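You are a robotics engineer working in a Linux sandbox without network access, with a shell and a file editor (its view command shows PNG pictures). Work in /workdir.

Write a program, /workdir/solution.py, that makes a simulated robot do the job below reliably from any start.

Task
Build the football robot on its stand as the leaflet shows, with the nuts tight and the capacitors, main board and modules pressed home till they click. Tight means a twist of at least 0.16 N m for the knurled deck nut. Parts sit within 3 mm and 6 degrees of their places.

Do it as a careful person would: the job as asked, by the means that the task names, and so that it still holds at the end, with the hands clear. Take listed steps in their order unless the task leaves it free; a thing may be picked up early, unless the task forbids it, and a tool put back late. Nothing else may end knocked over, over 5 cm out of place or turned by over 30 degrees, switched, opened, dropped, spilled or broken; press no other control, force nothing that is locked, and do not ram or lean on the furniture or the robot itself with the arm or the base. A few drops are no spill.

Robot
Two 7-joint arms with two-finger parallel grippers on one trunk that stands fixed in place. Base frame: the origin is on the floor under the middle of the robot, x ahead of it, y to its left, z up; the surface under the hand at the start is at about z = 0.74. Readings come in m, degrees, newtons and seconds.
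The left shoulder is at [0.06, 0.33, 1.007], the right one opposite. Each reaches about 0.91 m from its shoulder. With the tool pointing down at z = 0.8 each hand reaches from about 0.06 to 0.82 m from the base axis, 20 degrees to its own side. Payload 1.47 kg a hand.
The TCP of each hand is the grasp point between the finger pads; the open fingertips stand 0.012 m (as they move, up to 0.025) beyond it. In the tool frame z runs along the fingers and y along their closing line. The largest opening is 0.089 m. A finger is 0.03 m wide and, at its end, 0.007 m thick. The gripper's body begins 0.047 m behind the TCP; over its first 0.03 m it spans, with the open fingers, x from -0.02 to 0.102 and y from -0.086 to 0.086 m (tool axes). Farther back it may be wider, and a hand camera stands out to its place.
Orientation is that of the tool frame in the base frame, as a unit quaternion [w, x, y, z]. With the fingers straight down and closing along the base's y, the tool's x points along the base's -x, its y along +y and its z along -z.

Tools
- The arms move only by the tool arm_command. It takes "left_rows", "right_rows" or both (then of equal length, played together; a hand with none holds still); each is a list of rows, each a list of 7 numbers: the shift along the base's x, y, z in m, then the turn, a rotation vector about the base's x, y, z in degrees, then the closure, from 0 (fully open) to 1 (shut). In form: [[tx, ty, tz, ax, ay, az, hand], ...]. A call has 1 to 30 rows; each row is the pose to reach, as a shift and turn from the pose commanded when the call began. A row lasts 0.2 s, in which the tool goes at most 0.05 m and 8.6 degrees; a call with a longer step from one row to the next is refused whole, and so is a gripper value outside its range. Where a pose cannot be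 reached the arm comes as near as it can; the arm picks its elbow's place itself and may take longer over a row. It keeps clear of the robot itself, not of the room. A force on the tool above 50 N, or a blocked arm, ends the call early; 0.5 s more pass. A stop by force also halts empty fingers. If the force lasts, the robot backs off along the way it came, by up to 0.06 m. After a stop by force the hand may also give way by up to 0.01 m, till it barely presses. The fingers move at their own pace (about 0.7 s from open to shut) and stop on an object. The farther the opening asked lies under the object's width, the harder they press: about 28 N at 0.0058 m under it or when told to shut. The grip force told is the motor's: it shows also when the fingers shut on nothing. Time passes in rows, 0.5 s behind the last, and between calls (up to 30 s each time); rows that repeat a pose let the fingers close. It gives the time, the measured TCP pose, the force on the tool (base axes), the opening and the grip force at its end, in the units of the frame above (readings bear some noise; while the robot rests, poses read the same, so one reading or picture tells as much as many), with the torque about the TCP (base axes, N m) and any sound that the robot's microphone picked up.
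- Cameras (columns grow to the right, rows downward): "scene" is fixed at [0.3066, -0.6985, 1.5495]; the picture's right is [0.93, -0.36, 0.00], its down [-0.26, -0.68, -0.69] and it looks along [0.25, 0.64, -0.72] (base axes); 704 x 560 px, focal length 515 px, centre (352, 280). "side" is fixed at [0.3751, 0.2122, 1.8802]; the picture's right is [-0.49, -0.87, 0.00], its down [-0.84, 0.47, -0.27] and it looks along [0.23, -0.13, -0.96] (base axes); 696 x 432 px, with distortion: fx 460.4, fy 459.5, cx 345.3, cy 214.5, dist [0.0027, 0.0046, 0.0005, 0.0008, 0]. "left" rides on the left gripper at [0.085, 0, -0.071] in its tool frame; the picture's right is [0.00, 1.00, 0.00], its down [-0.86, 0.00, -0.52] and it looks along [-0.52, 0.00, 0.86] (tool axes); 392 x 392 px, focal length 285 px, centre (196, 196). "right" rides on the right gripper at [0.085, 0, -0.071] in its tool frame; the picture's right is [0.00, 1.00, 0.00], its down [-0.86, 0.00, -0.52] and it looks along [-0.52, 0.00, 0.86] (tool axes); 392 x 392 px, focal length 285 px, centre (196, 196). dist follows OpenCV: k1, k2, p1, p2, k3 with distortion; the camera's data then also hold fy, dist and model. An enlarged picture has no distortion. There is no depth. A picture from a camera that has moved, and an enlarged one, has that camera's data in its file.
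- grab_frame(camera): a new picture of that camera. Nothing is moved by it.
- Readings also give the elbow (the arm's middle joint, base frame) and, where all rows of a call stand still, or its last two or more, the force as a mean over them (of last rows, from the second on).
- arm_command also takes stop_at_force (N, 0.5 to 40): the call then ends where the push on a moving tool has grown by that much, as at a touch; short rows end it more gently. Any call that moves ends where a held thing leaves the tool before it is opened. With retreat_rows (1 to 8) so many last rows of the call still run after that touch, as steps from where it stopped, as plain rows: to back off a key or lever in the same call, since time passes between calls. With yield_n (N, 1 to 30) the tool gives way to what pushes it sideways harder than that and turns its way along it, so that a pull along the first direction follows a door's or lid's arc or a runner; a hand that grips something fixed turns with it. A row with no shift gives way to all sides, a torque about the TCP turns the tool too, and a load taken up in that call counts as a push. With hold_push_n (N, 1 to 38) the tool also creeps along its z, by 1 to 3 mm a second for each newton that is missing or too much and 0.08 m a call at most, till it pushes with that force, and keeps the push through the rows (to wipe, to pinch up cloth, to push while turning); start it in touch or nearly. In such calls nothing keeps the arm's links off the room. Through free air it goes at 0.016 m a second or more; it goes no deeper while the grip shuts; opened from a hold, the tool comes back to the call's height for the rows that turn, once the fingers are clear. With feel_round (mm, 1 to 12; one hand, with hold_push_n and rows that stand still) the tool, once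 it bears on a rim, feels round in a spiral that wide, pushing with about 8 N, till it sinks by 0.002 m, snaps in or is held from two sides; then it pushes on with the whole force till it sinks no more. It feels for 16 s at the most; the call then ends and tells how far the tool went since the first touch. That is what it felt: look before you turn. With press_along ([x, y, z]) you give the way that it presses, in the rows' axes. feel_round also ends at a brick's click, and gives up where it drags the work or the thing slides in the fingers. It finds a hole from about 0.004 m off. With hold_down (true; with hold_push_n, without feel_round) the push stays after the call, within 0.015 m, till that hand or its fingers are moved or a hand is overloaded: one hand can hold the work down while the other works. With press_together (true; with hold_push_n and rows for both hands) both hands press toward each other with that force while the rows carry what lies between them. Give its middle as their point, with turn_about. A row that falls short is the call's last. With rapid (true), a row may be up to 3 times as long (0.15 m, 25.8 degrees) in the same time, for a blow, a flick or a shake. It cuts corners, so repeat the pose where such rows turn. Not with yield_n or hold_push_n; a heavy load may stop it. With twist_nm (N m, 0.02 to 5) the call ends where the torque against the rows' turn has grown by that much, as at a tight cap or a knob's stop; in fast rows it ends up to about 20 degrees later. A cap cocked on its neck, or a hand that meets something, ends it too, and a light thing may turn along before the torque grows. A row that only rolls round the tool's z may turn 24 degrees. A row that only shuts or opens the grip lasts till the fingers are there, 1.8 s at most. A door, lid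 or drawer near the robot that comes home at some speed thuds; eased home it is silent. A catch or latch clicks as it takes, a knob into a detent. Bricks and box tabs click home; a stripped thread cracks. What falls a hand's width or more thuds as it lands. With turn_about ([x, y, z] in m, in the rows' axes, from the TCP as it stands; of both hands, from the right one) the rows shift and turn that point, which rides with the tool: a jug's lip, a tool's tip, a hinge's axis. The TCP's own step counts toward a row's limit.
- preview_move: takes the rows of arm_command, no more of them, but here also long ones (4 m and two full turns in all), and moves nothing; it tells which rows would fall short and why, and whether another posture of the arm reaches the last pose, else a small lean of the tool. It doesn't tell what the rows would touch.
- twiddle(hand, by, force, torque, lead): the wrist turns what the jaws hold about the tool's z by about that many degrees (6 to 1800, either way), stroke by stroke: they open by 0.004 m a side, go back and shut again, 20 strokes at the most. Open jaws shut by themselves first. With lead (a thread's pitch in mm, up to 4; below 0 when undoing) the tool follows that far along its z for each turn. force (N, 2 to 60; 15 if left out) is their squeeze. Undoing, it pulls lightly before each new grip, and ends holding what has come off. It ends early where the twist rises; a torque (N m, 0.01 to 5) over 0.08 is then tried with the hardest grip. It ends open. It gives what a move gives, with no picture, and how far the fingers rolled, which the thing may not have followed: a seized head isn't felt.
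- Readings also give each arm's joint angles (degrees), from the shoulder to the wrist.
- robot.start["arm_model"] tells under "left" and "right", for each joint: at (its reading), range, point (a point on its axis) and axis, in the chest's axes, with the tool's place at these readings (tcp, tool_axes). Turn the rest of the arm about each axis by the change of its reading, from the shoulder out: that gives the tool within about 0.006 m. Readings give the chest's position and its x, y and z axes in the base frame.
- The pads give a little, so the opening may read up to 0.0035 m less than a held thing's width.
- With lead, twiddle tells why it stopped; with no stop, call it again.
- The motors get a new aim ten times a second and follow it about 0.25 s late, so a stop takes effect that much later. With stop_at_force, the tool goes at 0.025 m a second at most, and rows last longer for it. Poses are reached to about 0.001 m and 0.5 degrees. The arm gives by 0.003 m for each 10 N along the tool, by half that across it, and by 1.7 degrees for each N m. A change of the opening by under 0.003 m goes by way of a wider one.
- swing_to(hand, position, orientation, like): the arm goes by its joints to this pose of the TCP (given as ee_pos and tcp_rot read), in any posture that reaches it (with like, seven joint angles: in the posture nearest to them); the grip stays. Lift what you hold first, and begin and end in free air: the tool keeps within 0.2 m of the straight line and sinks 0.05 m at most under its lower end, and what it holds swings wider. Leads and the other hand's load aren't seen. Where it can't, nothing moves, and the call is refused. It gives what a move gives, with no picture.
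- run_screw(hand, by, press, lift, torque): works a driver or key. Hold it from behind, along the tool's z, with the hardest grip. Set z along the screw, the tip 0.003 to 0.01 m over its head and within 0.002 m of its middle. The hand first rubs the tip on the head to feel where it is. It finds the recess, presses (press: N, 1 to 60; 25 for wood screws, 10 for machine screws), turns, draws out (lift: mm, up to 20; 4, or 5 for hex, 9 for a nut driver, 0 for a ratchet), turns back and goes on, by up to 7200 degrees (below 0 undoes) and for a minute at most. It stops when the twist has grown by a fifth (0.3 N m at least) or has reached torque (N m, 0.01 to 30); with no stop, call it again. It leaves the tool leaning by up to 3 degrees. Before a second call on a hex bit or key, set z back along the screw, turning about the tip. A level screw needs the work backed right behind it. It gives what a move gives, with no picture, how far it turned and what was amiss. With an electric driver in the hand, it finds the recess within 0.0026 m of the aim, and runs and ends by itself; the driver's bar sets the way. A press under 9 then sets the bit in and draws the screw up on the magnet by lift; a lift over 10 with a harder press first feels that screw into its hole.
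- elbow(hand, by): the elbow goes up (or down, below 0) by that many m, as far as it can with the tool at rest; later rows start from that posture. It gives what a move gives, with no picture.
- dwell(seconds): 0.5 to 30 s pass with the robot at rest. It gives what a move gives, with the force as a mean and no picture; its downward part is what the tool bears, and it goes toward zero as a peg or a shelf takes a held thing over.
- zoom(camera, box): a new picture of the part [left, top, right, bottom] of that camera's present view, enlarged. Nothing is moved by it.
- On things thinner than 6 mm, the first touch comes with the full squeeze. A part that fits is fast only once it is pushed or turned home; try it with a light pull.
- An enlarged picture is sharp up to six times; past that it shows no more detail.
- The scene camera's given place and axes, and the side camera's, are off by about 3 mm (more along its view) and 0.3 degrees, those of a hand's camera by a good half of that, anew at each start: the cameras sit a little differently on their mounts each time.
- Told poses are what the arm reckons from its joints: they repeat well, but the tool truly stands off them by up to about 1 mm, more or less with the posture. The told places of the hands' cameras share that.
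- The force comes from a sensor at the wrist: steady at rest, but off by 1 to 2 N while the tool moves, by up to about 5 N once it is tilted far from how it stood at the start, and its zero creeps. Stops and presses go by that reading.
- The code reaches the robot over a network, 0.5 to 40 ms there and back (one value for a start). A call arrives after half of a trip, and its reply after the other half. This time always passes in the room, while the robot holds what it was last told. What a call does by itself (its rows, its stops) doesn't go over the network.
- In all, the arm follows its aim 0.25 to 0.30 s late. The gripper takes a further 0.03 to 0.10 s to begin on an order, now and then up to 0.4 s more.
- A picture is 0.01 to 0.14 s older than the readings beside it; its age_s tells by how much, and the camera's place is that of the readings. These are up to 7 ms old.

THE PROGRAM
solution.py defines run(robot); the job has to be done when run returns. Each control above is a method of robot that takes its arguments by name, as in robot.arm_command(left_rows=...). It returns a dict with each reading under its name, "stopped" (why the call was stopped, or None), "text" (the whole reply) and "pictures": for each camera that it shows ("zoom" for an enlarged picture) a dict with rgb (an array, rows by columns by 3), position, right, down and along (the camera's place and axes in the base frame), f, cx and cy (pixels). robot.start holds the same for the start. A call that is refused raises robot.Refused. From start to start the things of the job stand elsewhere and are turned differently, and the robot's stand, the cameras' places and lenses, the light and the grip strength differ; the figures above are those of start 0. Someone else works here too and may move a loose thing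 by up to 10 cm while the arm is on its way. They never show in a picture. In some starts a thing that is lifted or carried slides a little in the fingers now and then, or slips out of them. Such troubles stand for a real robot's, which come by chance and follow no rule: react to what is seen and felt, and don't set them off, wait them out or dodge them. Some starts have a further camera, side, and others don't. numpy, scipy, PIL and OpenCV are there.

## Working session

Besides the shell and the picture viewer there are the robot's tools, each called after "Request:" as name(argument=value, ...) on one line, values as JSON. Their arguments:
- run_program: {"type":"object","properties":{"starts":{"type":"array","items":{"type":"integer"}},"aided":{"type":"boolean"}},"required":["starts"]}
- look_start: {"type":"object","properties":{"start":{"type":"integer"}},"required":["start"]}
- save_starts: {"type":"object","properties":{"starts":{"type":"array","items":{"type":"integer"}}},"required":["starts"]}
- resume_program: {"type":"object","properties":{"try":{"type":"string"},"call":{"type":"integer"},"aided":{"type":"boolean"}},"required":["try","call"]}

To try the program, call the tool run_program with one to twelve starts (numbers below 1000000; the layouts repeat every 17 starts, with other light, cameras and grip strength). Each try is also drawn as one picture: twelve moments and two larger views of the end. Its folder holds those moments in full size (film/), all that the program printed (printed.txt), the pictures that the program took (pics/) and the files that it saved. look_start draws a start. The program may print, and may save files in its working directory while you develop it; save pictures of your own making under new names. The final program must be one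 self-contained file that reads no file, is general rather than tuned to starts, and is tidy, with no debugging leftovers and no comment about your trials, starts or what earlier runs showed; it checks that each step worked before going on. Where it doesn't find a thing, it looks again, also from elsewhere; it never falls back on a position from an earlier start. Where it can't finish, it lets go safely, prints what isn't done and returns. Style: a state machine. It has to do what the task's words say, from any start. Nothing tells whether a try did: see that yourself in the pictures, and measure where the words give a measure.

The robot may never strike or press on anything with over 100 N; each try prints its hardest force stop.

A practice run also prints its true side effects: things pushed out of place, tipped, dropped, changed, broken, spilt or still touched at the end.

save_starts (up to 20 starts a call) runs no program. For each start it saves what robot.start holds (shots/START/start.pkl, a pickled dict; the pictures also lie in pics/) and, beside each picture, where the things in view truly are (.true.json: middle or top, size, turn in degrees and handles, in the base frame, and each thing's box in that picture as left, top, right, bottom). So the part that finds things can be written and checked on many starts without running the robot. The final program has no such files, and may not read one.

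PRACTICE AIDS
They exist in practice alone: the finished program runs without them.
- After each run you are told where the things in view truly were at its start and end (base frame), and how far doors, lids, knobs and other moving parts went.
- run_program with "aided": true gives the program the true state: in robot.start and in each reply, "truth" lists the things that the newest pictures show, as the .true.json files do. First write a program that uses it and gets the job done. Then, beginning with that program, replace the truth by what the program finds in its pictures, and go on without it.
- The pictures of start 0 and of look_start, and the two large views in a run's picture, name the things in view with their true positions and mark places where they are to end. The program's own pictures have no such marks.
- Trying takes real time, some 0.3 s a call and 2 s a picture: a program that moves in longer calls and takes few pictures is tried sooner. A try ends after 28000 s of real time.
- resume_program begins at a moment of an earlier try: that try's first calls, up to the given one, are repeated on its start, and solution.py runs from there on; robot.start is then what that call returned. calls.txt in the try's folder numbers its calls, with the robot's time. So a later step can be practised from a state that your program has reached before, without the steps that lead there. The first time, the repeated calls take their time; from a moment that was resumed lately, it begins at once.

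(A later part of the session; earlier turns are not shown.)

View /tmp/m.png

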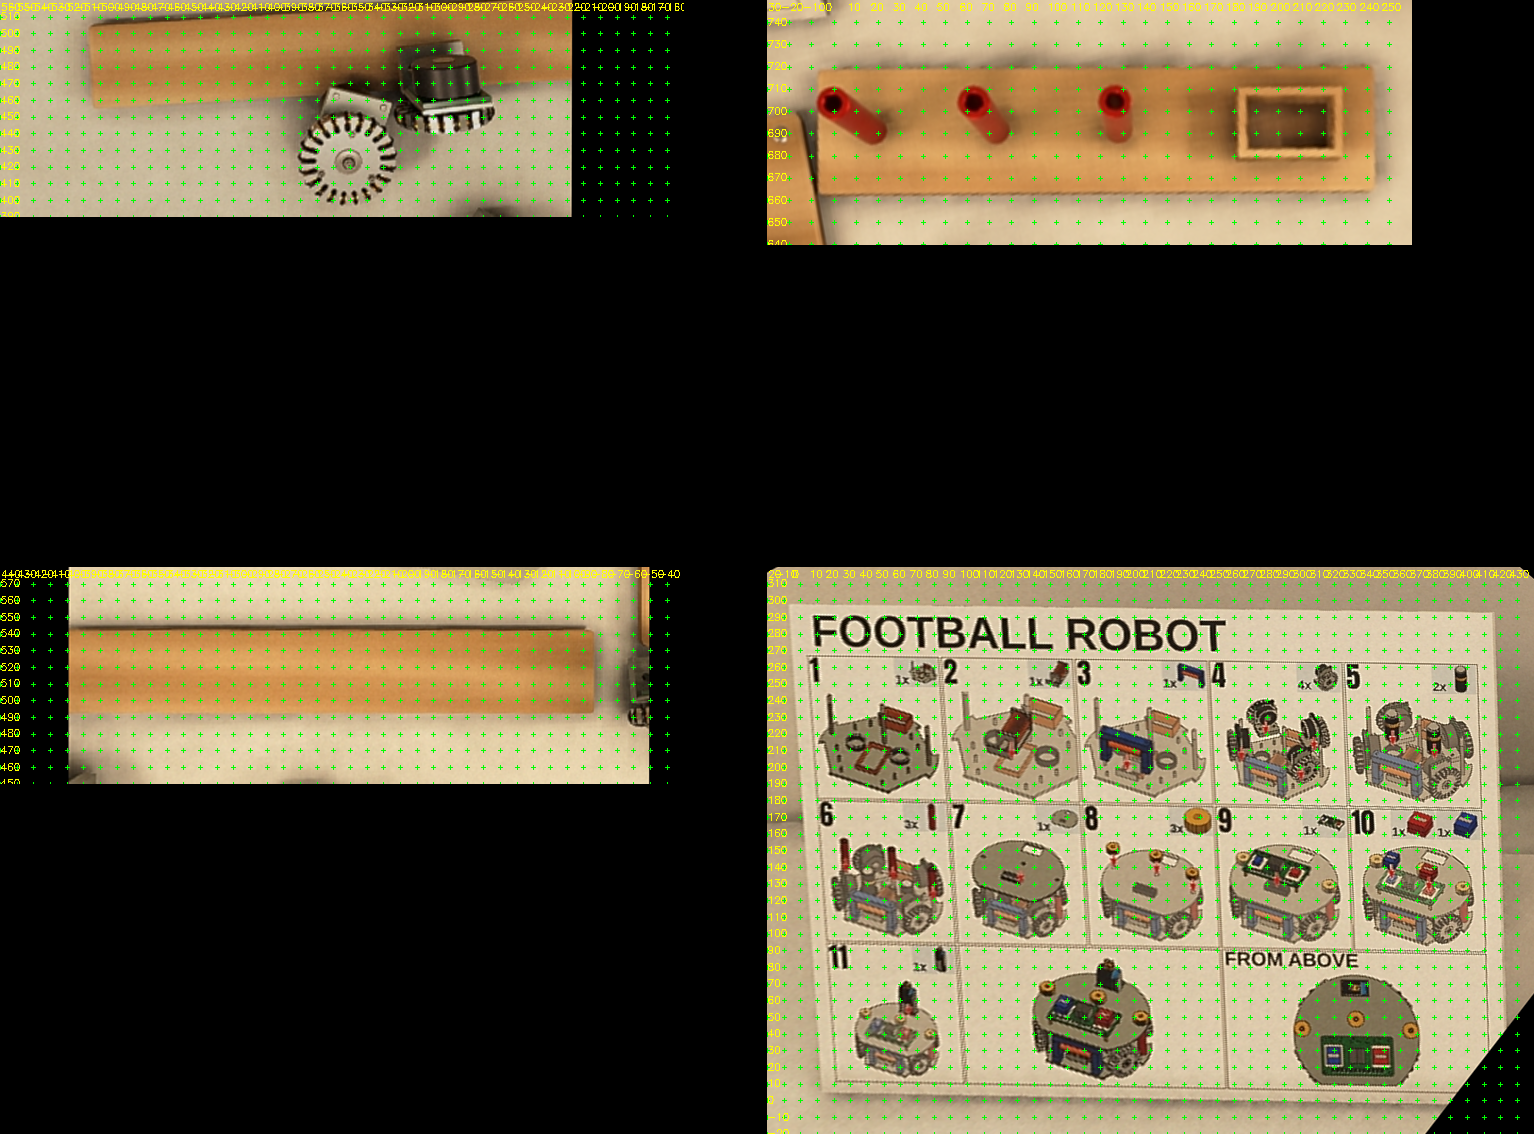

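```bash
cd /workdir && ls -la . src dev runs && cat src/10_geometry.py
```

```text
.:
total 44
drwxr-xr-x  8 agent agent 4096 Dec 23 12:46 .
drwxr-xr-x 22 root  root  4096 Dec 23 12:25 ..
drwxr-xr-x  2 agent agent 4096 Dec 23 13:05 dev
drwxr-xr-x  2 agent agent 4096 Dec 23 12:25 pics
drwxr-xr-x 13 agent agent 4096 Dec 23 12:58 runs
drwxr-xr-x 19 agent agent 4096 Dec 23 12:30 shots
-rw-r--r--  1 agent agent 5917 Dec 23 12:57 solution.py
drwxr-xr-x  2 agent agent 4096 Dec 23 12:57 src
drwxr-xr-x  3 agent agent 4096 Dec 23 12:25 start0

dev:
total 64
drwxr-xr-x 2 agent agent 4096 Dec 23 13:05 .
drwxr-xr-x 8 agent agent 4096 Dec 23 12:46 ..
-rw-r--r-- 1 agent agent 4739 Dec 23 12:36 base.py
-rw-r--r-- 1 agent agent  988 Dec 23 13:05 data.py
-rw-r--r-- 1 agent agent 1840 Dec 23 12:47 fit0.py
-rw-r--r-- 1 agent agent 1252 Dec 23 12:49 fit1.py
-rw-r--r-- 1 agent agent 1303 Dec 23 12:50 fit2.py
-rw-r--r-- 1 agent agent  809 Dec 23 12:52 fit3.py
-rw-r--r-- 1 agent agent 4755 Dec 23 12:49 measure.py
-rw-r--r-- 1 agent agent  814 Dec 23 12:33 mont.py
-rw-r--r-- 1 agent agent  699 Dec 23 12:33 ortho.py
-rw-r--r-- 1 agent agent 6298 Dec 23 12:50 shapes0.py
-rw-r--r-- 1 agent agent  279 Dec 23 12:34 truth.py

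runs:
total 52
drwxr-xr-x 13 agent agent 4096 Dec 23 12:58 .
drwxr-xr-x  8 agent agent 4096 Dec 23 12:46 ..
drwxr-xr-x  4 agent agent 4096 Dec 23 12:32 002_start0
drwxr-xr-x  4 agent agent 4096 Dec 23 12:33 003_start0
drwxr-xr-x  4 agent agent 4096 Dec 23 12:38 004_start13
drwxr-xr-x  4 agent agent 4096 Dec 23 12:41 005_start13
drwxr-xr-x  4 agent agent 4096 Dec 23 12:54 006_start13
drwxr-xr-x  4 agent agent 4096 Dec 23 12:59 007_start0
drwxr-xr-x  4 agent agent 4096 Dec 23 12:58 007_start1
drwxr-xr-x  4 agent agent 4096 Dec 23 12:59 007_start2
drwxr-xr-x  4 agent agent 4096 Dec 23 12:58 007_start4
drwxr-xr-x  4 agent agent 4096 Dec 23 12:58 007_start5
drwxr-xr-x  4 agent agent 4096 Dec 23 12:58 007_start7

src:
total 52
drwxr-xr-x 2 agent agent  4096 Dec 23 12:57 .
drwxr-xr-x 8 agent agent  4096 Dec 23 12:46 ..
-rw-r--r-- 1 agent agent  9470 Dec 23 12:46 10_geometry.py
-rw-r--r-- 1 agent agent  2074 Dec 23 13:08 15_paints.py
-rw-r--r-- 1 agent agent  5780 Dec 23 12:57 20_models.py
-rw-r--r-- 1 agent agent 18528 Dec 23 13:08 30_vision.py
import functools
import itertools

import cv2
import numpy as np
from scipy import ndimage
from scipy.spatial import ConvexHull, cKDTree
from scipy.spatial.transform import Rotation

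# ---------------------------------------------------------------- geometry

X, Y, Z = np.eye(3)


def unit(v):
    v = np.asarray(v, float)
    return v / np.maximum(np.linalg.norm(v, axis=-1, keepdims=True), 1e-12)


def pose(at=(0, 0, 0), rot=None):
    """A 4 x 4 pose from a place and a rotation matrix."""
    T = np.eye(4)
    T[:3, 3] = at
    if rot is not None:
        T[:3, :3] = rot
    return T


def shift(x=0.0, y=0.0, z=0.0):
    return pose((x, y, z))


def turn(axis, degrees=1.0):
    """The pose that turns about an axis through the origin."""
    return pose(rot=Rotation.from_rotvec(np.asarray(axis, float) * degrees, degrees=True).as_matrix())


def inv(T):
    return pose(-T[:3, :3].T @ T[:3, 3], T[:3, :3].T)


def apply(T, points):
    return np.asarray(points, float) @ T[:3, :3].T + T[:3, 3]


def rotvec(T):
    return Rotation.from_matrix(T[:3, :3]).as_rotvec(degrees=True)


def nudge(T, step):
    """T shifted by step[:3] and turned about its own origin by the rotation vector step[3:]."""
    return pose(T[:3, 3] + step[:3], turn(step[3:])[:3, :3] @ T[:3, :3])


def offset(T, ref):
    """The step that nudges ref onto T."""
    return np.r_[T[:3, 3] - ref[:3, 3], rotvec(T @ inv(ref))]


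def apart(A, B):
    """Distance and angle between two poses."""
    step = offset(A, B)
    return np.linalg.norm(step[:3]), np.linalg.norm(step[3:])


def angle(a, b):
    return np.degrees(np.arccos(np.clip(unit(a) @ unit(b), -1, 1)))


def swing(a, b):
    """The shortest turn that takes direction a to direction b."""
    return turn(unit(np.cross(a, b)), angle(a, b))


def heading(v):
    return np.degrees(np.arctan2(v[1], v[0]))


def arc(radius, start, stop, count):
    a = np.radians(np.linspace(start, stop, count))
    return radius * np.c_[np.cos(a), np.sin(a)]


def spread(lo, hi, step):
    """The middles of equal pieces of about that length."""
    count = int(abs(hi - lo) / step + 0.937) or 1
    return lo + (hi - lo) * (np.arange(count) + 0.5) / count


# ---------------------------------------------------------------- solid models

class Solid:
    """A convex prism of one paint: a counter-clockwise outline swept from lo to hi along a frame's z."""

    def __init__(self, outline, lo, hi, paint, frame=np.eye(4), bevel=0.0, radius=None):
        self.outline, self.lo, self.hi = np.asarray(outline, float), lo, hi
        self.paint, self.frame, self.bevel, self.radius = paint, frame, bevel, radius
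        self.sides = np.roll(self.outline, -1, 0) - self.outline
        self.normals = unit(np.c_[self.sides[:, 1], -self.sides[:, 0], np.zeros(len(self.sides))])

    def moved(self, T):
        return Solid(self.outline, self.lo, self.hi, self.paint, T @ self.frame, self.bevel, self.radius)

    def planes(self):
        normals = np.r_[self.normals, [Z, -Z]]
        reach = np.r_[np.sum(self.normals[:, :2] * self.outline, 1), self.hi, -self.lo]
        normals = normals @ self.frame[:3, :3].T
        return np.c_[normals, reach + normals @ self.frame[:3, 3]]

    def corners(self):
        return apply(self.frame, [[*p, z] for p in self.outline for z in (self.lo, self.hi)])

    def rim(self, step):
        """Places round the outline, with their outward normals."""
        if self.radius:
            a = spread(0, 2 * np.pi, min(step / self.radius, 0.6))
            return [(self.radius * n, n) for n in np.c_[np.cos(a), np.sin(a), 0 * a]]
        return [(np.r_[p + side * s, 0], n) for p, side, n in zip(self.outline, self.sides, self.normals)
                for s in spread(0, 1, step / np.linalg.norm(side))]

    def edges(self, step):
        """Rows of: centre of rounding, tangent, both face normals (zero on a rod's side), rounding radius."""
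        b, rows = self.bevel, []
        flat = self.hi - self.lo < 0.3
        for p, n in self.rim(step):
            for z, up in ((self.hi, Z),) if flat else ((self.lo, -Z), (self.hi, Z)):
                rows.append([*(p + z * Z - b * (n + up)), *np.cross(Z, n), *n, *up, b])
        for z in () if flat else spread(self.lo + b, self.hi - b, step):
            if self.radius:
                rows += [[0, 0, z, 0, 0, way, 0, 0, 0, 0, 0, 0, self.radius] for way in (1, -1)]
                continue
            for p, n, m in zip(self.outline, self.normals, np.roll(self.normals, 1, 0)):
                if n @ m < 0.9:
                    rows.append([*(np.r_[p, z] - b * (n + m)), *Z, *n, *m, b])
        rows = np.array(rows)
        rows[:, :12] = (rows[:, :12].reshape(-1, 3) @ self.frame[:3, :3].T).reshape(-1, 12)
        rows[:, :3] += self.frame[:3, 3]
        return rows

    def skin(self, step):
        """Rows of: a point of the surface, its normal, the area that it stands for."""
        rim, heights = self.rim(step), spread(self.lo, self.hi, step)
        area = np.linalg.norm(self.sides, axis=1).sum() * (self.hi - self.lo) / len(rim) / len(heights)
        rows = [[*(p + z * Z), *n, area] for p, n in rim for z in heights] if area > 0.1 * step else []
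        (x0, y0), (x1, y1) = self.outline.min(0), self.outline.max(0)
        grid = np.array([[x, y] for x in spread(x0, x1, step) for y in spread(y0, y1, step)])
        inside = grid[(grid @ self.normals[:, :2].T <= np.sum(self.normals[:, :2] * self.outline, 1)).all(1)]
        area = (x1 - x0) * (y1 - y0) / len(grid)
        rows += [[*p, z, *up, area] for p in inside for z, up in ((self.lo, -Z), (self.hi, Z))]
        rows = np.array(rows).reshape(-1, 7)
        return np.c_[apply(self.frame, rows[:, :3]), rows[:, 3:6] @ self.frame[:3, :3].T, rows[:, 6]]


def span(extent):
    """A pair of limits; one number stands for a width about zero."""
    return (-extent / 2, extent / 2) if np.isscalar(extent) else tuple(sorted(extent))


def box(xs, ys, zs, paint, bevel=0.0):
    (x0, x1), (y0, y1) = span(xs), span(ys)
    return Solid([[x0, y0], [x1, y0], [x1, y1], [x0, y1]], *span(zs), paint, bevel=bevel)


def rod(axis, through, diameter, ends, paint, bevel=0.0):
    """A cylinder through a point; its ends are measured from there along the axis."""
    count = 8 if diameter < 8 else 14 if diameter < 30 else 22
    outline = arc(diameter / (1 + np.cos(np.pi / count)), 0, 360, count + 1)[:-1]
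    frame = pose(through) @ (turn(X, 180) if axis[2] == -1 else swing(Z, axis))
    return Solid(outline, *span(ends), paint, frame, bevel, diameter / 2)


def patch(xs, ys, z, paint):
    return box(xs, ys, (z - 0.05, z + 0.05), paint)


def spot(axis, at, diameter, paint):
    return rod(axis, at, diameter, 0.1, paint)


def fence(xs, ys, wall, height, paint):
    """Four walls round a pocket."""
    (x0, x1), (y0, y1), zs = span(xs), span(ys), (0, height)
    return [box((x0 - wall, x1 + wall), ends, zs, paint) for ends in ((y0 - wall, y0), (y1, y1 + wall))] + \
           [box(ends, ys, zs, paint) for ends in ((x0 - wall, x0), (x1, x1 + wall))]


def placed(T, solids):
    return [s.moved(T) for s in solids]


class Shape:
    """Solids that move as one, with the samples that fitting and clearance checks need."""

    def __init__(self, solids, step=2.0):
        self.solids, self.step = solids, step
        planes = [s.planes() for s in solids]
        self.planes = np.concatenate(planes)
        self.first = np.cumsum([0] + [len(p) for p in planes[:-1]])
        self.paints = np.array([PAINT_NAMES.index(s.paint) for s in solids])
        corners = np.concatenate([s.corners() for s in solids])
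        self.corners = corners[ConvexHull(corners).vertices]
        self.middle = (corners.min(0) + corners.max(0)) / 2
        self.radius = np.linalg.norm(corners - self.middle, axis=1).max()

    def edges(self):
        """Edge samples and the solid of each."""
        rows = [s.edges(self.step) for s in self.solids]
        return np.concatenate(rows), np.repeat(np.arange(len(rows)), [len(r) for r in rows])

    def skin(self):
        """Surface samples that lie open, and the paint of each."""
        rows = [s.skin(1.6 * self.step) for s in self.solids]
        paints = np.repeat(self.paints, [len(r) for r in rows])
        rows = np.concatenate(rows)
        lies_open = self.distance(rows[:, :3] + 0.02 * rows[:, 3:6]) > 0
        return rows[lies_open], paints[lies_open]

    def cloud(self):
        return np.r_[self.skin[0][:, :3], self.corners]

    def distance(self, points):
        """About how far points lie outside the shape; below zero inside."""
        beyond = points @ self.planes[:, :3].T - self.planes[:, 3]
        return np.maximum.reduceat(beyond, self.first, 1).min(1)

    def cast(self, origins, rays):
        """Distance to the first hit of each ray (inf where none) and the solid that is hit."""
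        planes = self.planes.astype(np.float32)
        slope = rays.astype(np.float32) @ planes[:, :3].T
        slope[np.abs(slope) < 1e-7] = 1e-7
        t = (planes[:, 3] - np.atleast_2d(origins).astype(np.float32) @ planes[:, :3].T) / slope
        enter = np.maximum.reduceat(np.where(slope < 0, t, -np.inf), self.first, 1)
        leave = np.minimum.reduceat(np.where(slope > 0, t, np.inf), self.first, 1)
        enter[(enter > leave) | (enter < 0)] = np.inf
        return enter.min(1), enter.argmin(1)
```

```bash
cd /workdir && cat src/15_paints.py src/20_models.py
```

```text
# ---------------------------------------------------------------- paints

HUES = ("dark", "red", "orange", "yellow", "green", "blue", "wood")

# Typical colour of each paint, and how strongly it answers to each of the hue maps.
PAINTS = {
    "metal": ((125, 120, 100), {"dark": 0.25}),
    "black": ((35, 32, 28), {"dark": 0.9}),
    "print": ((110, 100, 85), {"dark": 0.5}),
    "red": ((170, 25, 20), {"red": 1}),
    "orange": ((175, 65, 20), {"orange": 1}),
    "yellow": ((205, 140, 35), {"yellow": 1}),
    "green": ((25, 85, 35), {"green": 0.9}),
    "blue": ((45, 65, 140), {"blue": 1}),
    "teal": ((15, 85, 115), {"blue": 0.7}),
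    "wood": ((180, 125, 65), {"wood": 1}),
    "white": ((215, 200, 170), {}),
    "finger": ((30, 28, 25), {"dark": 0.9}),
    "table": ((185, 170, 145), {}),
}
PAINT_NAMES = list(PAINTS)
PAINT_RGB = np.array([rgb for rgb, _ in PAINTS.values()], float)
PAINT_HUES = np.array([[hues.get(h, 0) for h in HUES] for _, hues in PAINTS.values()], np.float32)
SHINY = np.isin(PAINT_NAMES, ["metal"])
VIVID = np.isin(PAINT_NAMES, ["black", "red", "orange", "green", "blue"])


def hue_maps(rgb, white):
    """How much each pixel looks like each of HUES, given the colour of the bare table."""
    colour = (rgb / white).astype(np.float32)
    hue = (cv2.cvtColor(colour, cv2.COLOR_RGB2HSV)[..., 0] + 60) % 360 - 60
    value = colour.max(2)
    strength = (value - colour.min(2)) / (value + 0.15)

    def band(x, *knots):
        return np.interp(x, knots, (0, 1, 1, 0)[:len(knots)])

    vivid = band(strength, 0.36, 0.52)
    maps = [vivid * band(hue, -35, -20, 9, 15), vivid * band(hue, 9, 15, 26, 32),
            band(strength, 0.43, 0.56) * band(hue, 26, 33, 62, 75), band(strength, 0.15, 0.3) * band(hue, 75, 95, 170, 190),
            band(strength, 0.28, 0.44) * band(hue, 185, 200, 250, 270),
            band(strength, 0.18, 0.28, 0.45, 0.56) * band(hue, 20, 28, 42, 50) * band(value, 0.35, 0.55)]
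    dark = (1 - band(value, 0.22, 0.85)) * np.clip(1 - sum(maps), 0, 1)
    return np.dstack([dark, *maps]).astype(np.float32)


# ---------------------------------------------------------------- the things of the job
# Each part is modelled as it sits in the finished robot: x to the right, y to the back, z up from its foot.

TABLE = 740.0
CHASSIS_TOP = 27.3
DECK_LEVEL, DECK_THICK = 58.0, 2.5
POSTS, POST_HEIGHT = ((0, 25), (76, 10), (-76, 10)), 73.0
WHEELS = [turn(Z, a - 90) @ shift(58.15) for a in (136, -136, 59, -59)]


def ring(x, y):
    outer, inner = arc(14.9, 15, 375, 13), arc(11.9, 15, 375, 13)
    return [Solid([inner[k], outer[k], outer[k + 1], inner[k + 1]], 0, 8.2, "black", shift(x, y)) for k in range(12)]


def chassis_solids():
    plate = [(44.7, -70), (79.5, -11), (72.9, 31.2), (28.2, 74.5)]
    solids = [Solid(plate + [(-x, y) for x, y in plate[::-1]], -3, 0, "metal")]
    solids += [Solid(np.r_[arc(87.5, a, b, 6), arc(74, b, a, 2)], -3, 0, "metal")
               for a, b in ((-9.5, 24.5), (68, 112), (155.5, 189.5))]
    solids += ring(34, 2) + ring(-34, 2)
    solids += fence(27.6, (-42.9, 8.9), 2.5, 6.8, "orange") + fence(37.2, (57.9, 79.1), 2.2, 16, "orange")
    solids += [rod(Z, (x, y, 0), 5.9, (0, POST_HEIGHT), "metal", 0.5) for x, y in POSTS]
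    pins = [(32, -60, 0), (-32, -60, 0)] + [apply(T, (0, y, 0)) for T in WHEELS for y in (12, -12)]
    solids += [rod(Z, pin, 4, (0, 7.2), "metal", 0.8) for pin in pins]
    return solids + [box(210, 210, (-CHASSIS_TOP, 8 - CHASSIS_TOP), "wood", 1)]


def drive_solids():
    solids = [box((-12, 14.7), 38, (0, 8), "metal"), box((12.1, 14.7), 38, (8, 56.1), "metal", 0.5),
              box((9.3, 12.1), 36.6, (17, 55), "green", 0.4), rod(X, (0, 0, 36), 35.6, (-7.9, 9.3), "black", 0.8),
              spot(-X, (-7.9, 0, 36), 12.6, "metal"), rod(X, (0, 0, 21.2), 37.5, (15.7, 19.7), "black"),
              rod(X, (0, 0, 21.2), 53.6, (19.7, 28.5), "metal", 0.5)]
    solids += [spot(way * Z, (0, y, 4 + 4 * way), 4.9, "black") for y in (12, -12) for way in (1, -1)]
    roller = rod(Y, (24.1, 0, 23), 10.6, 2.8, "black", 1)
    return solids + [roller.moved(shift(z=21.2) @ turn(X, k * 360 / 21)) for k in range(21)]


def module_solids(wide, deep, paint):
    return [box(wide + 0.2, deep + 0.2, (0, 7), paint), box(wide, deep, (7, 16), paint, 0.6), patch(16, 6, 16, "white")]


def deck_solids():
    return [Solid(arc(87.5, -53.1, 233.1, 48), 0, DECK_THICK, "metal"), box(39.8, (-34.8, -20.9), (DECK_THICK, 13), "black"),
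            patch(37.8, (57.6, 79.4), DECK_THICK, "table")] + [spot(Z, (x, y, DECK_THICK), 7.4, "table") for x, y in POSTS]


CHASSIS = Shape(chassis_solids(), 2.5)
DRIVE = Shape(drive_solids())
DECK = Shape(deck_solids(), 3)
SOLENOID = Shape([box(25.5, 50, (0, 2), "metal", 0.4), box(25.5, (-25, -22.5), (0, 27.8), "metal", 0.5),
                  box(25.5, (22.5, 25), (0, 27.8), "metal", 0.5), rod(Y, (0, 0, 14.9), 24.7, 45, "orange"),
                  rod(Y, (0, 0, 14.9), 7.9, (-42, -25), "metal"), box(34, (-44.6, -42), (7.7, 20.2), "metal", 0.5)])
DRIBBLER = Shape([box(75.9, 16, (42.2, 54), "blue", 1.4), box((26, 38), 16, (0, 42.2), "blue", 0.3),
                  box((-38, -26), 16, (0, 42.2), "blue", 0.3), rod(X, (0, 0, 30.8), 12.8, 52, "orange"),
                  spot(Z, (32, 0, 54.3), 4.4, "metal"), spot(Z, (-32, 0, 54.3), 4.4, "metal")])
CAPACITOR = Shape([rod(Z, (0, 0, 0), 22, (0, 50), "black", 1.4), spot(Z, (0, 0, 50), 17.1, "metal"),
                   rod(Z, (0, 0, 0), 22.2, (29.7, 35.8), "yellow")], 1.5)
SLEEVE = Shape([rod(Z, (0, 0, 0), 12.9, (0, 58), "red", 0.5), spot(Z, (0, 0, 58), 6.8, "black"),
                spot(-Z, (0, 0, 0), 6.8, "black")], 1.5)
NUT = Shape([rod(Z, (0, 0, 0), 22.6, (0, 13.6), "yellow"), spot(Z, (0, 0, 13.6), 6.5, "black"),
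             spot(-Z, (0, 0, 0), 6.5, "black")], 1.5)
BOARD = Shape([box(99.9, 56, (11.8, 13.9), "green"), box(22.1, 22.1, (13.9, 30.2), "metal"),
               box((-39, -27), 17.9, (13.9, 19.5), "blue", 0.3), box((25.5, 40.5), 14.9, (13.9, 19.5), "red", 0.3),
               patch((19.9, 46.1), 32.2, 13.9, "white"), patch((-46.1, -19.9), 32.2, 13.9, "white"),
               box(72.9, (-23.5, -18.1), (13.9, 17.3), "black")]
              + [rod(Z, (x, y, 0), 5, (0, 11.8), "yellow") for x in (45, -45) for y in (23, -23)], 2.5)
GYRO = Shape(module_solids(22.8, 22.8, "red"), 1.5)
RADIO = Shape(module_solids(19.8, 25.8, "blue"), 1.5)
BATTERY = Shape([box(34.6, 18.4, (0, 95), "black", 2.5), box(15, 8.4, (95, 109), "yellow", 1),
                 box((-9, 11), (-9.3, -9.2), (5, 51), "white"), box((10, 17.5), 18.6, (82, 95.1), "teal", 2.5),
                 box((-17.4, -17.3), 13, (22, 86), "metal"), box((17.3, 17.4), 13, (22, 81), "metal")], 2.5)


# ---------------------------------------------------------------- the hand

FULL_OPENING = 89.0
HAND_CAMERA = pose((85, 0, -71), np.array([Y, (-0.8571, 0, -0.5152), (-0.5152, 0, 0.8571)]).T)


def tip_depth(opening):
    """How far the fingertips stand beyond the TCP."""
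    return np.sqrt(57 ** 2 - (opening / 2 - 8.5) ** 2) - 32.2


@functools.lru_cache(None)
def fingers(opening):
    """Both fingers with their links, in the tool frame."""
    y, z = opening / 2, tip_depth(opening)
    link = [(y + 3, z - 37), (y - 2, z - 72), (y + 25, z - 100), (y + 50 - y / 5, z - 64 - y / 3), (y + 17, z - 40)]
    one = [box(30, (y, y + 7), (z - 38, z), "finger"), box(17, (y + 7, y + 13), (z - 40, z - 8), "finger"),
           Solid(link, -14, 14, "finger", pose(rot=np.array([Y, Z, X]).T))]
    return Shape(one + placed(turn(Z, 180), one), 4)


PALM = Shape([box(54, 102, (-110, -46), "finger"), box(76, 102, (-170, -110), "finger"),
              rod(Z, (0, 0, 0), 100, (-300, -170), "finger"), box((-57, -27), 34, (-124, -77), "finger")]
             + placed(HAND_CAMERA, [box(28, 26, (-27, 0), "finger"), box(14, (0, 80), (-21, -7), "finger")]), 6)
```

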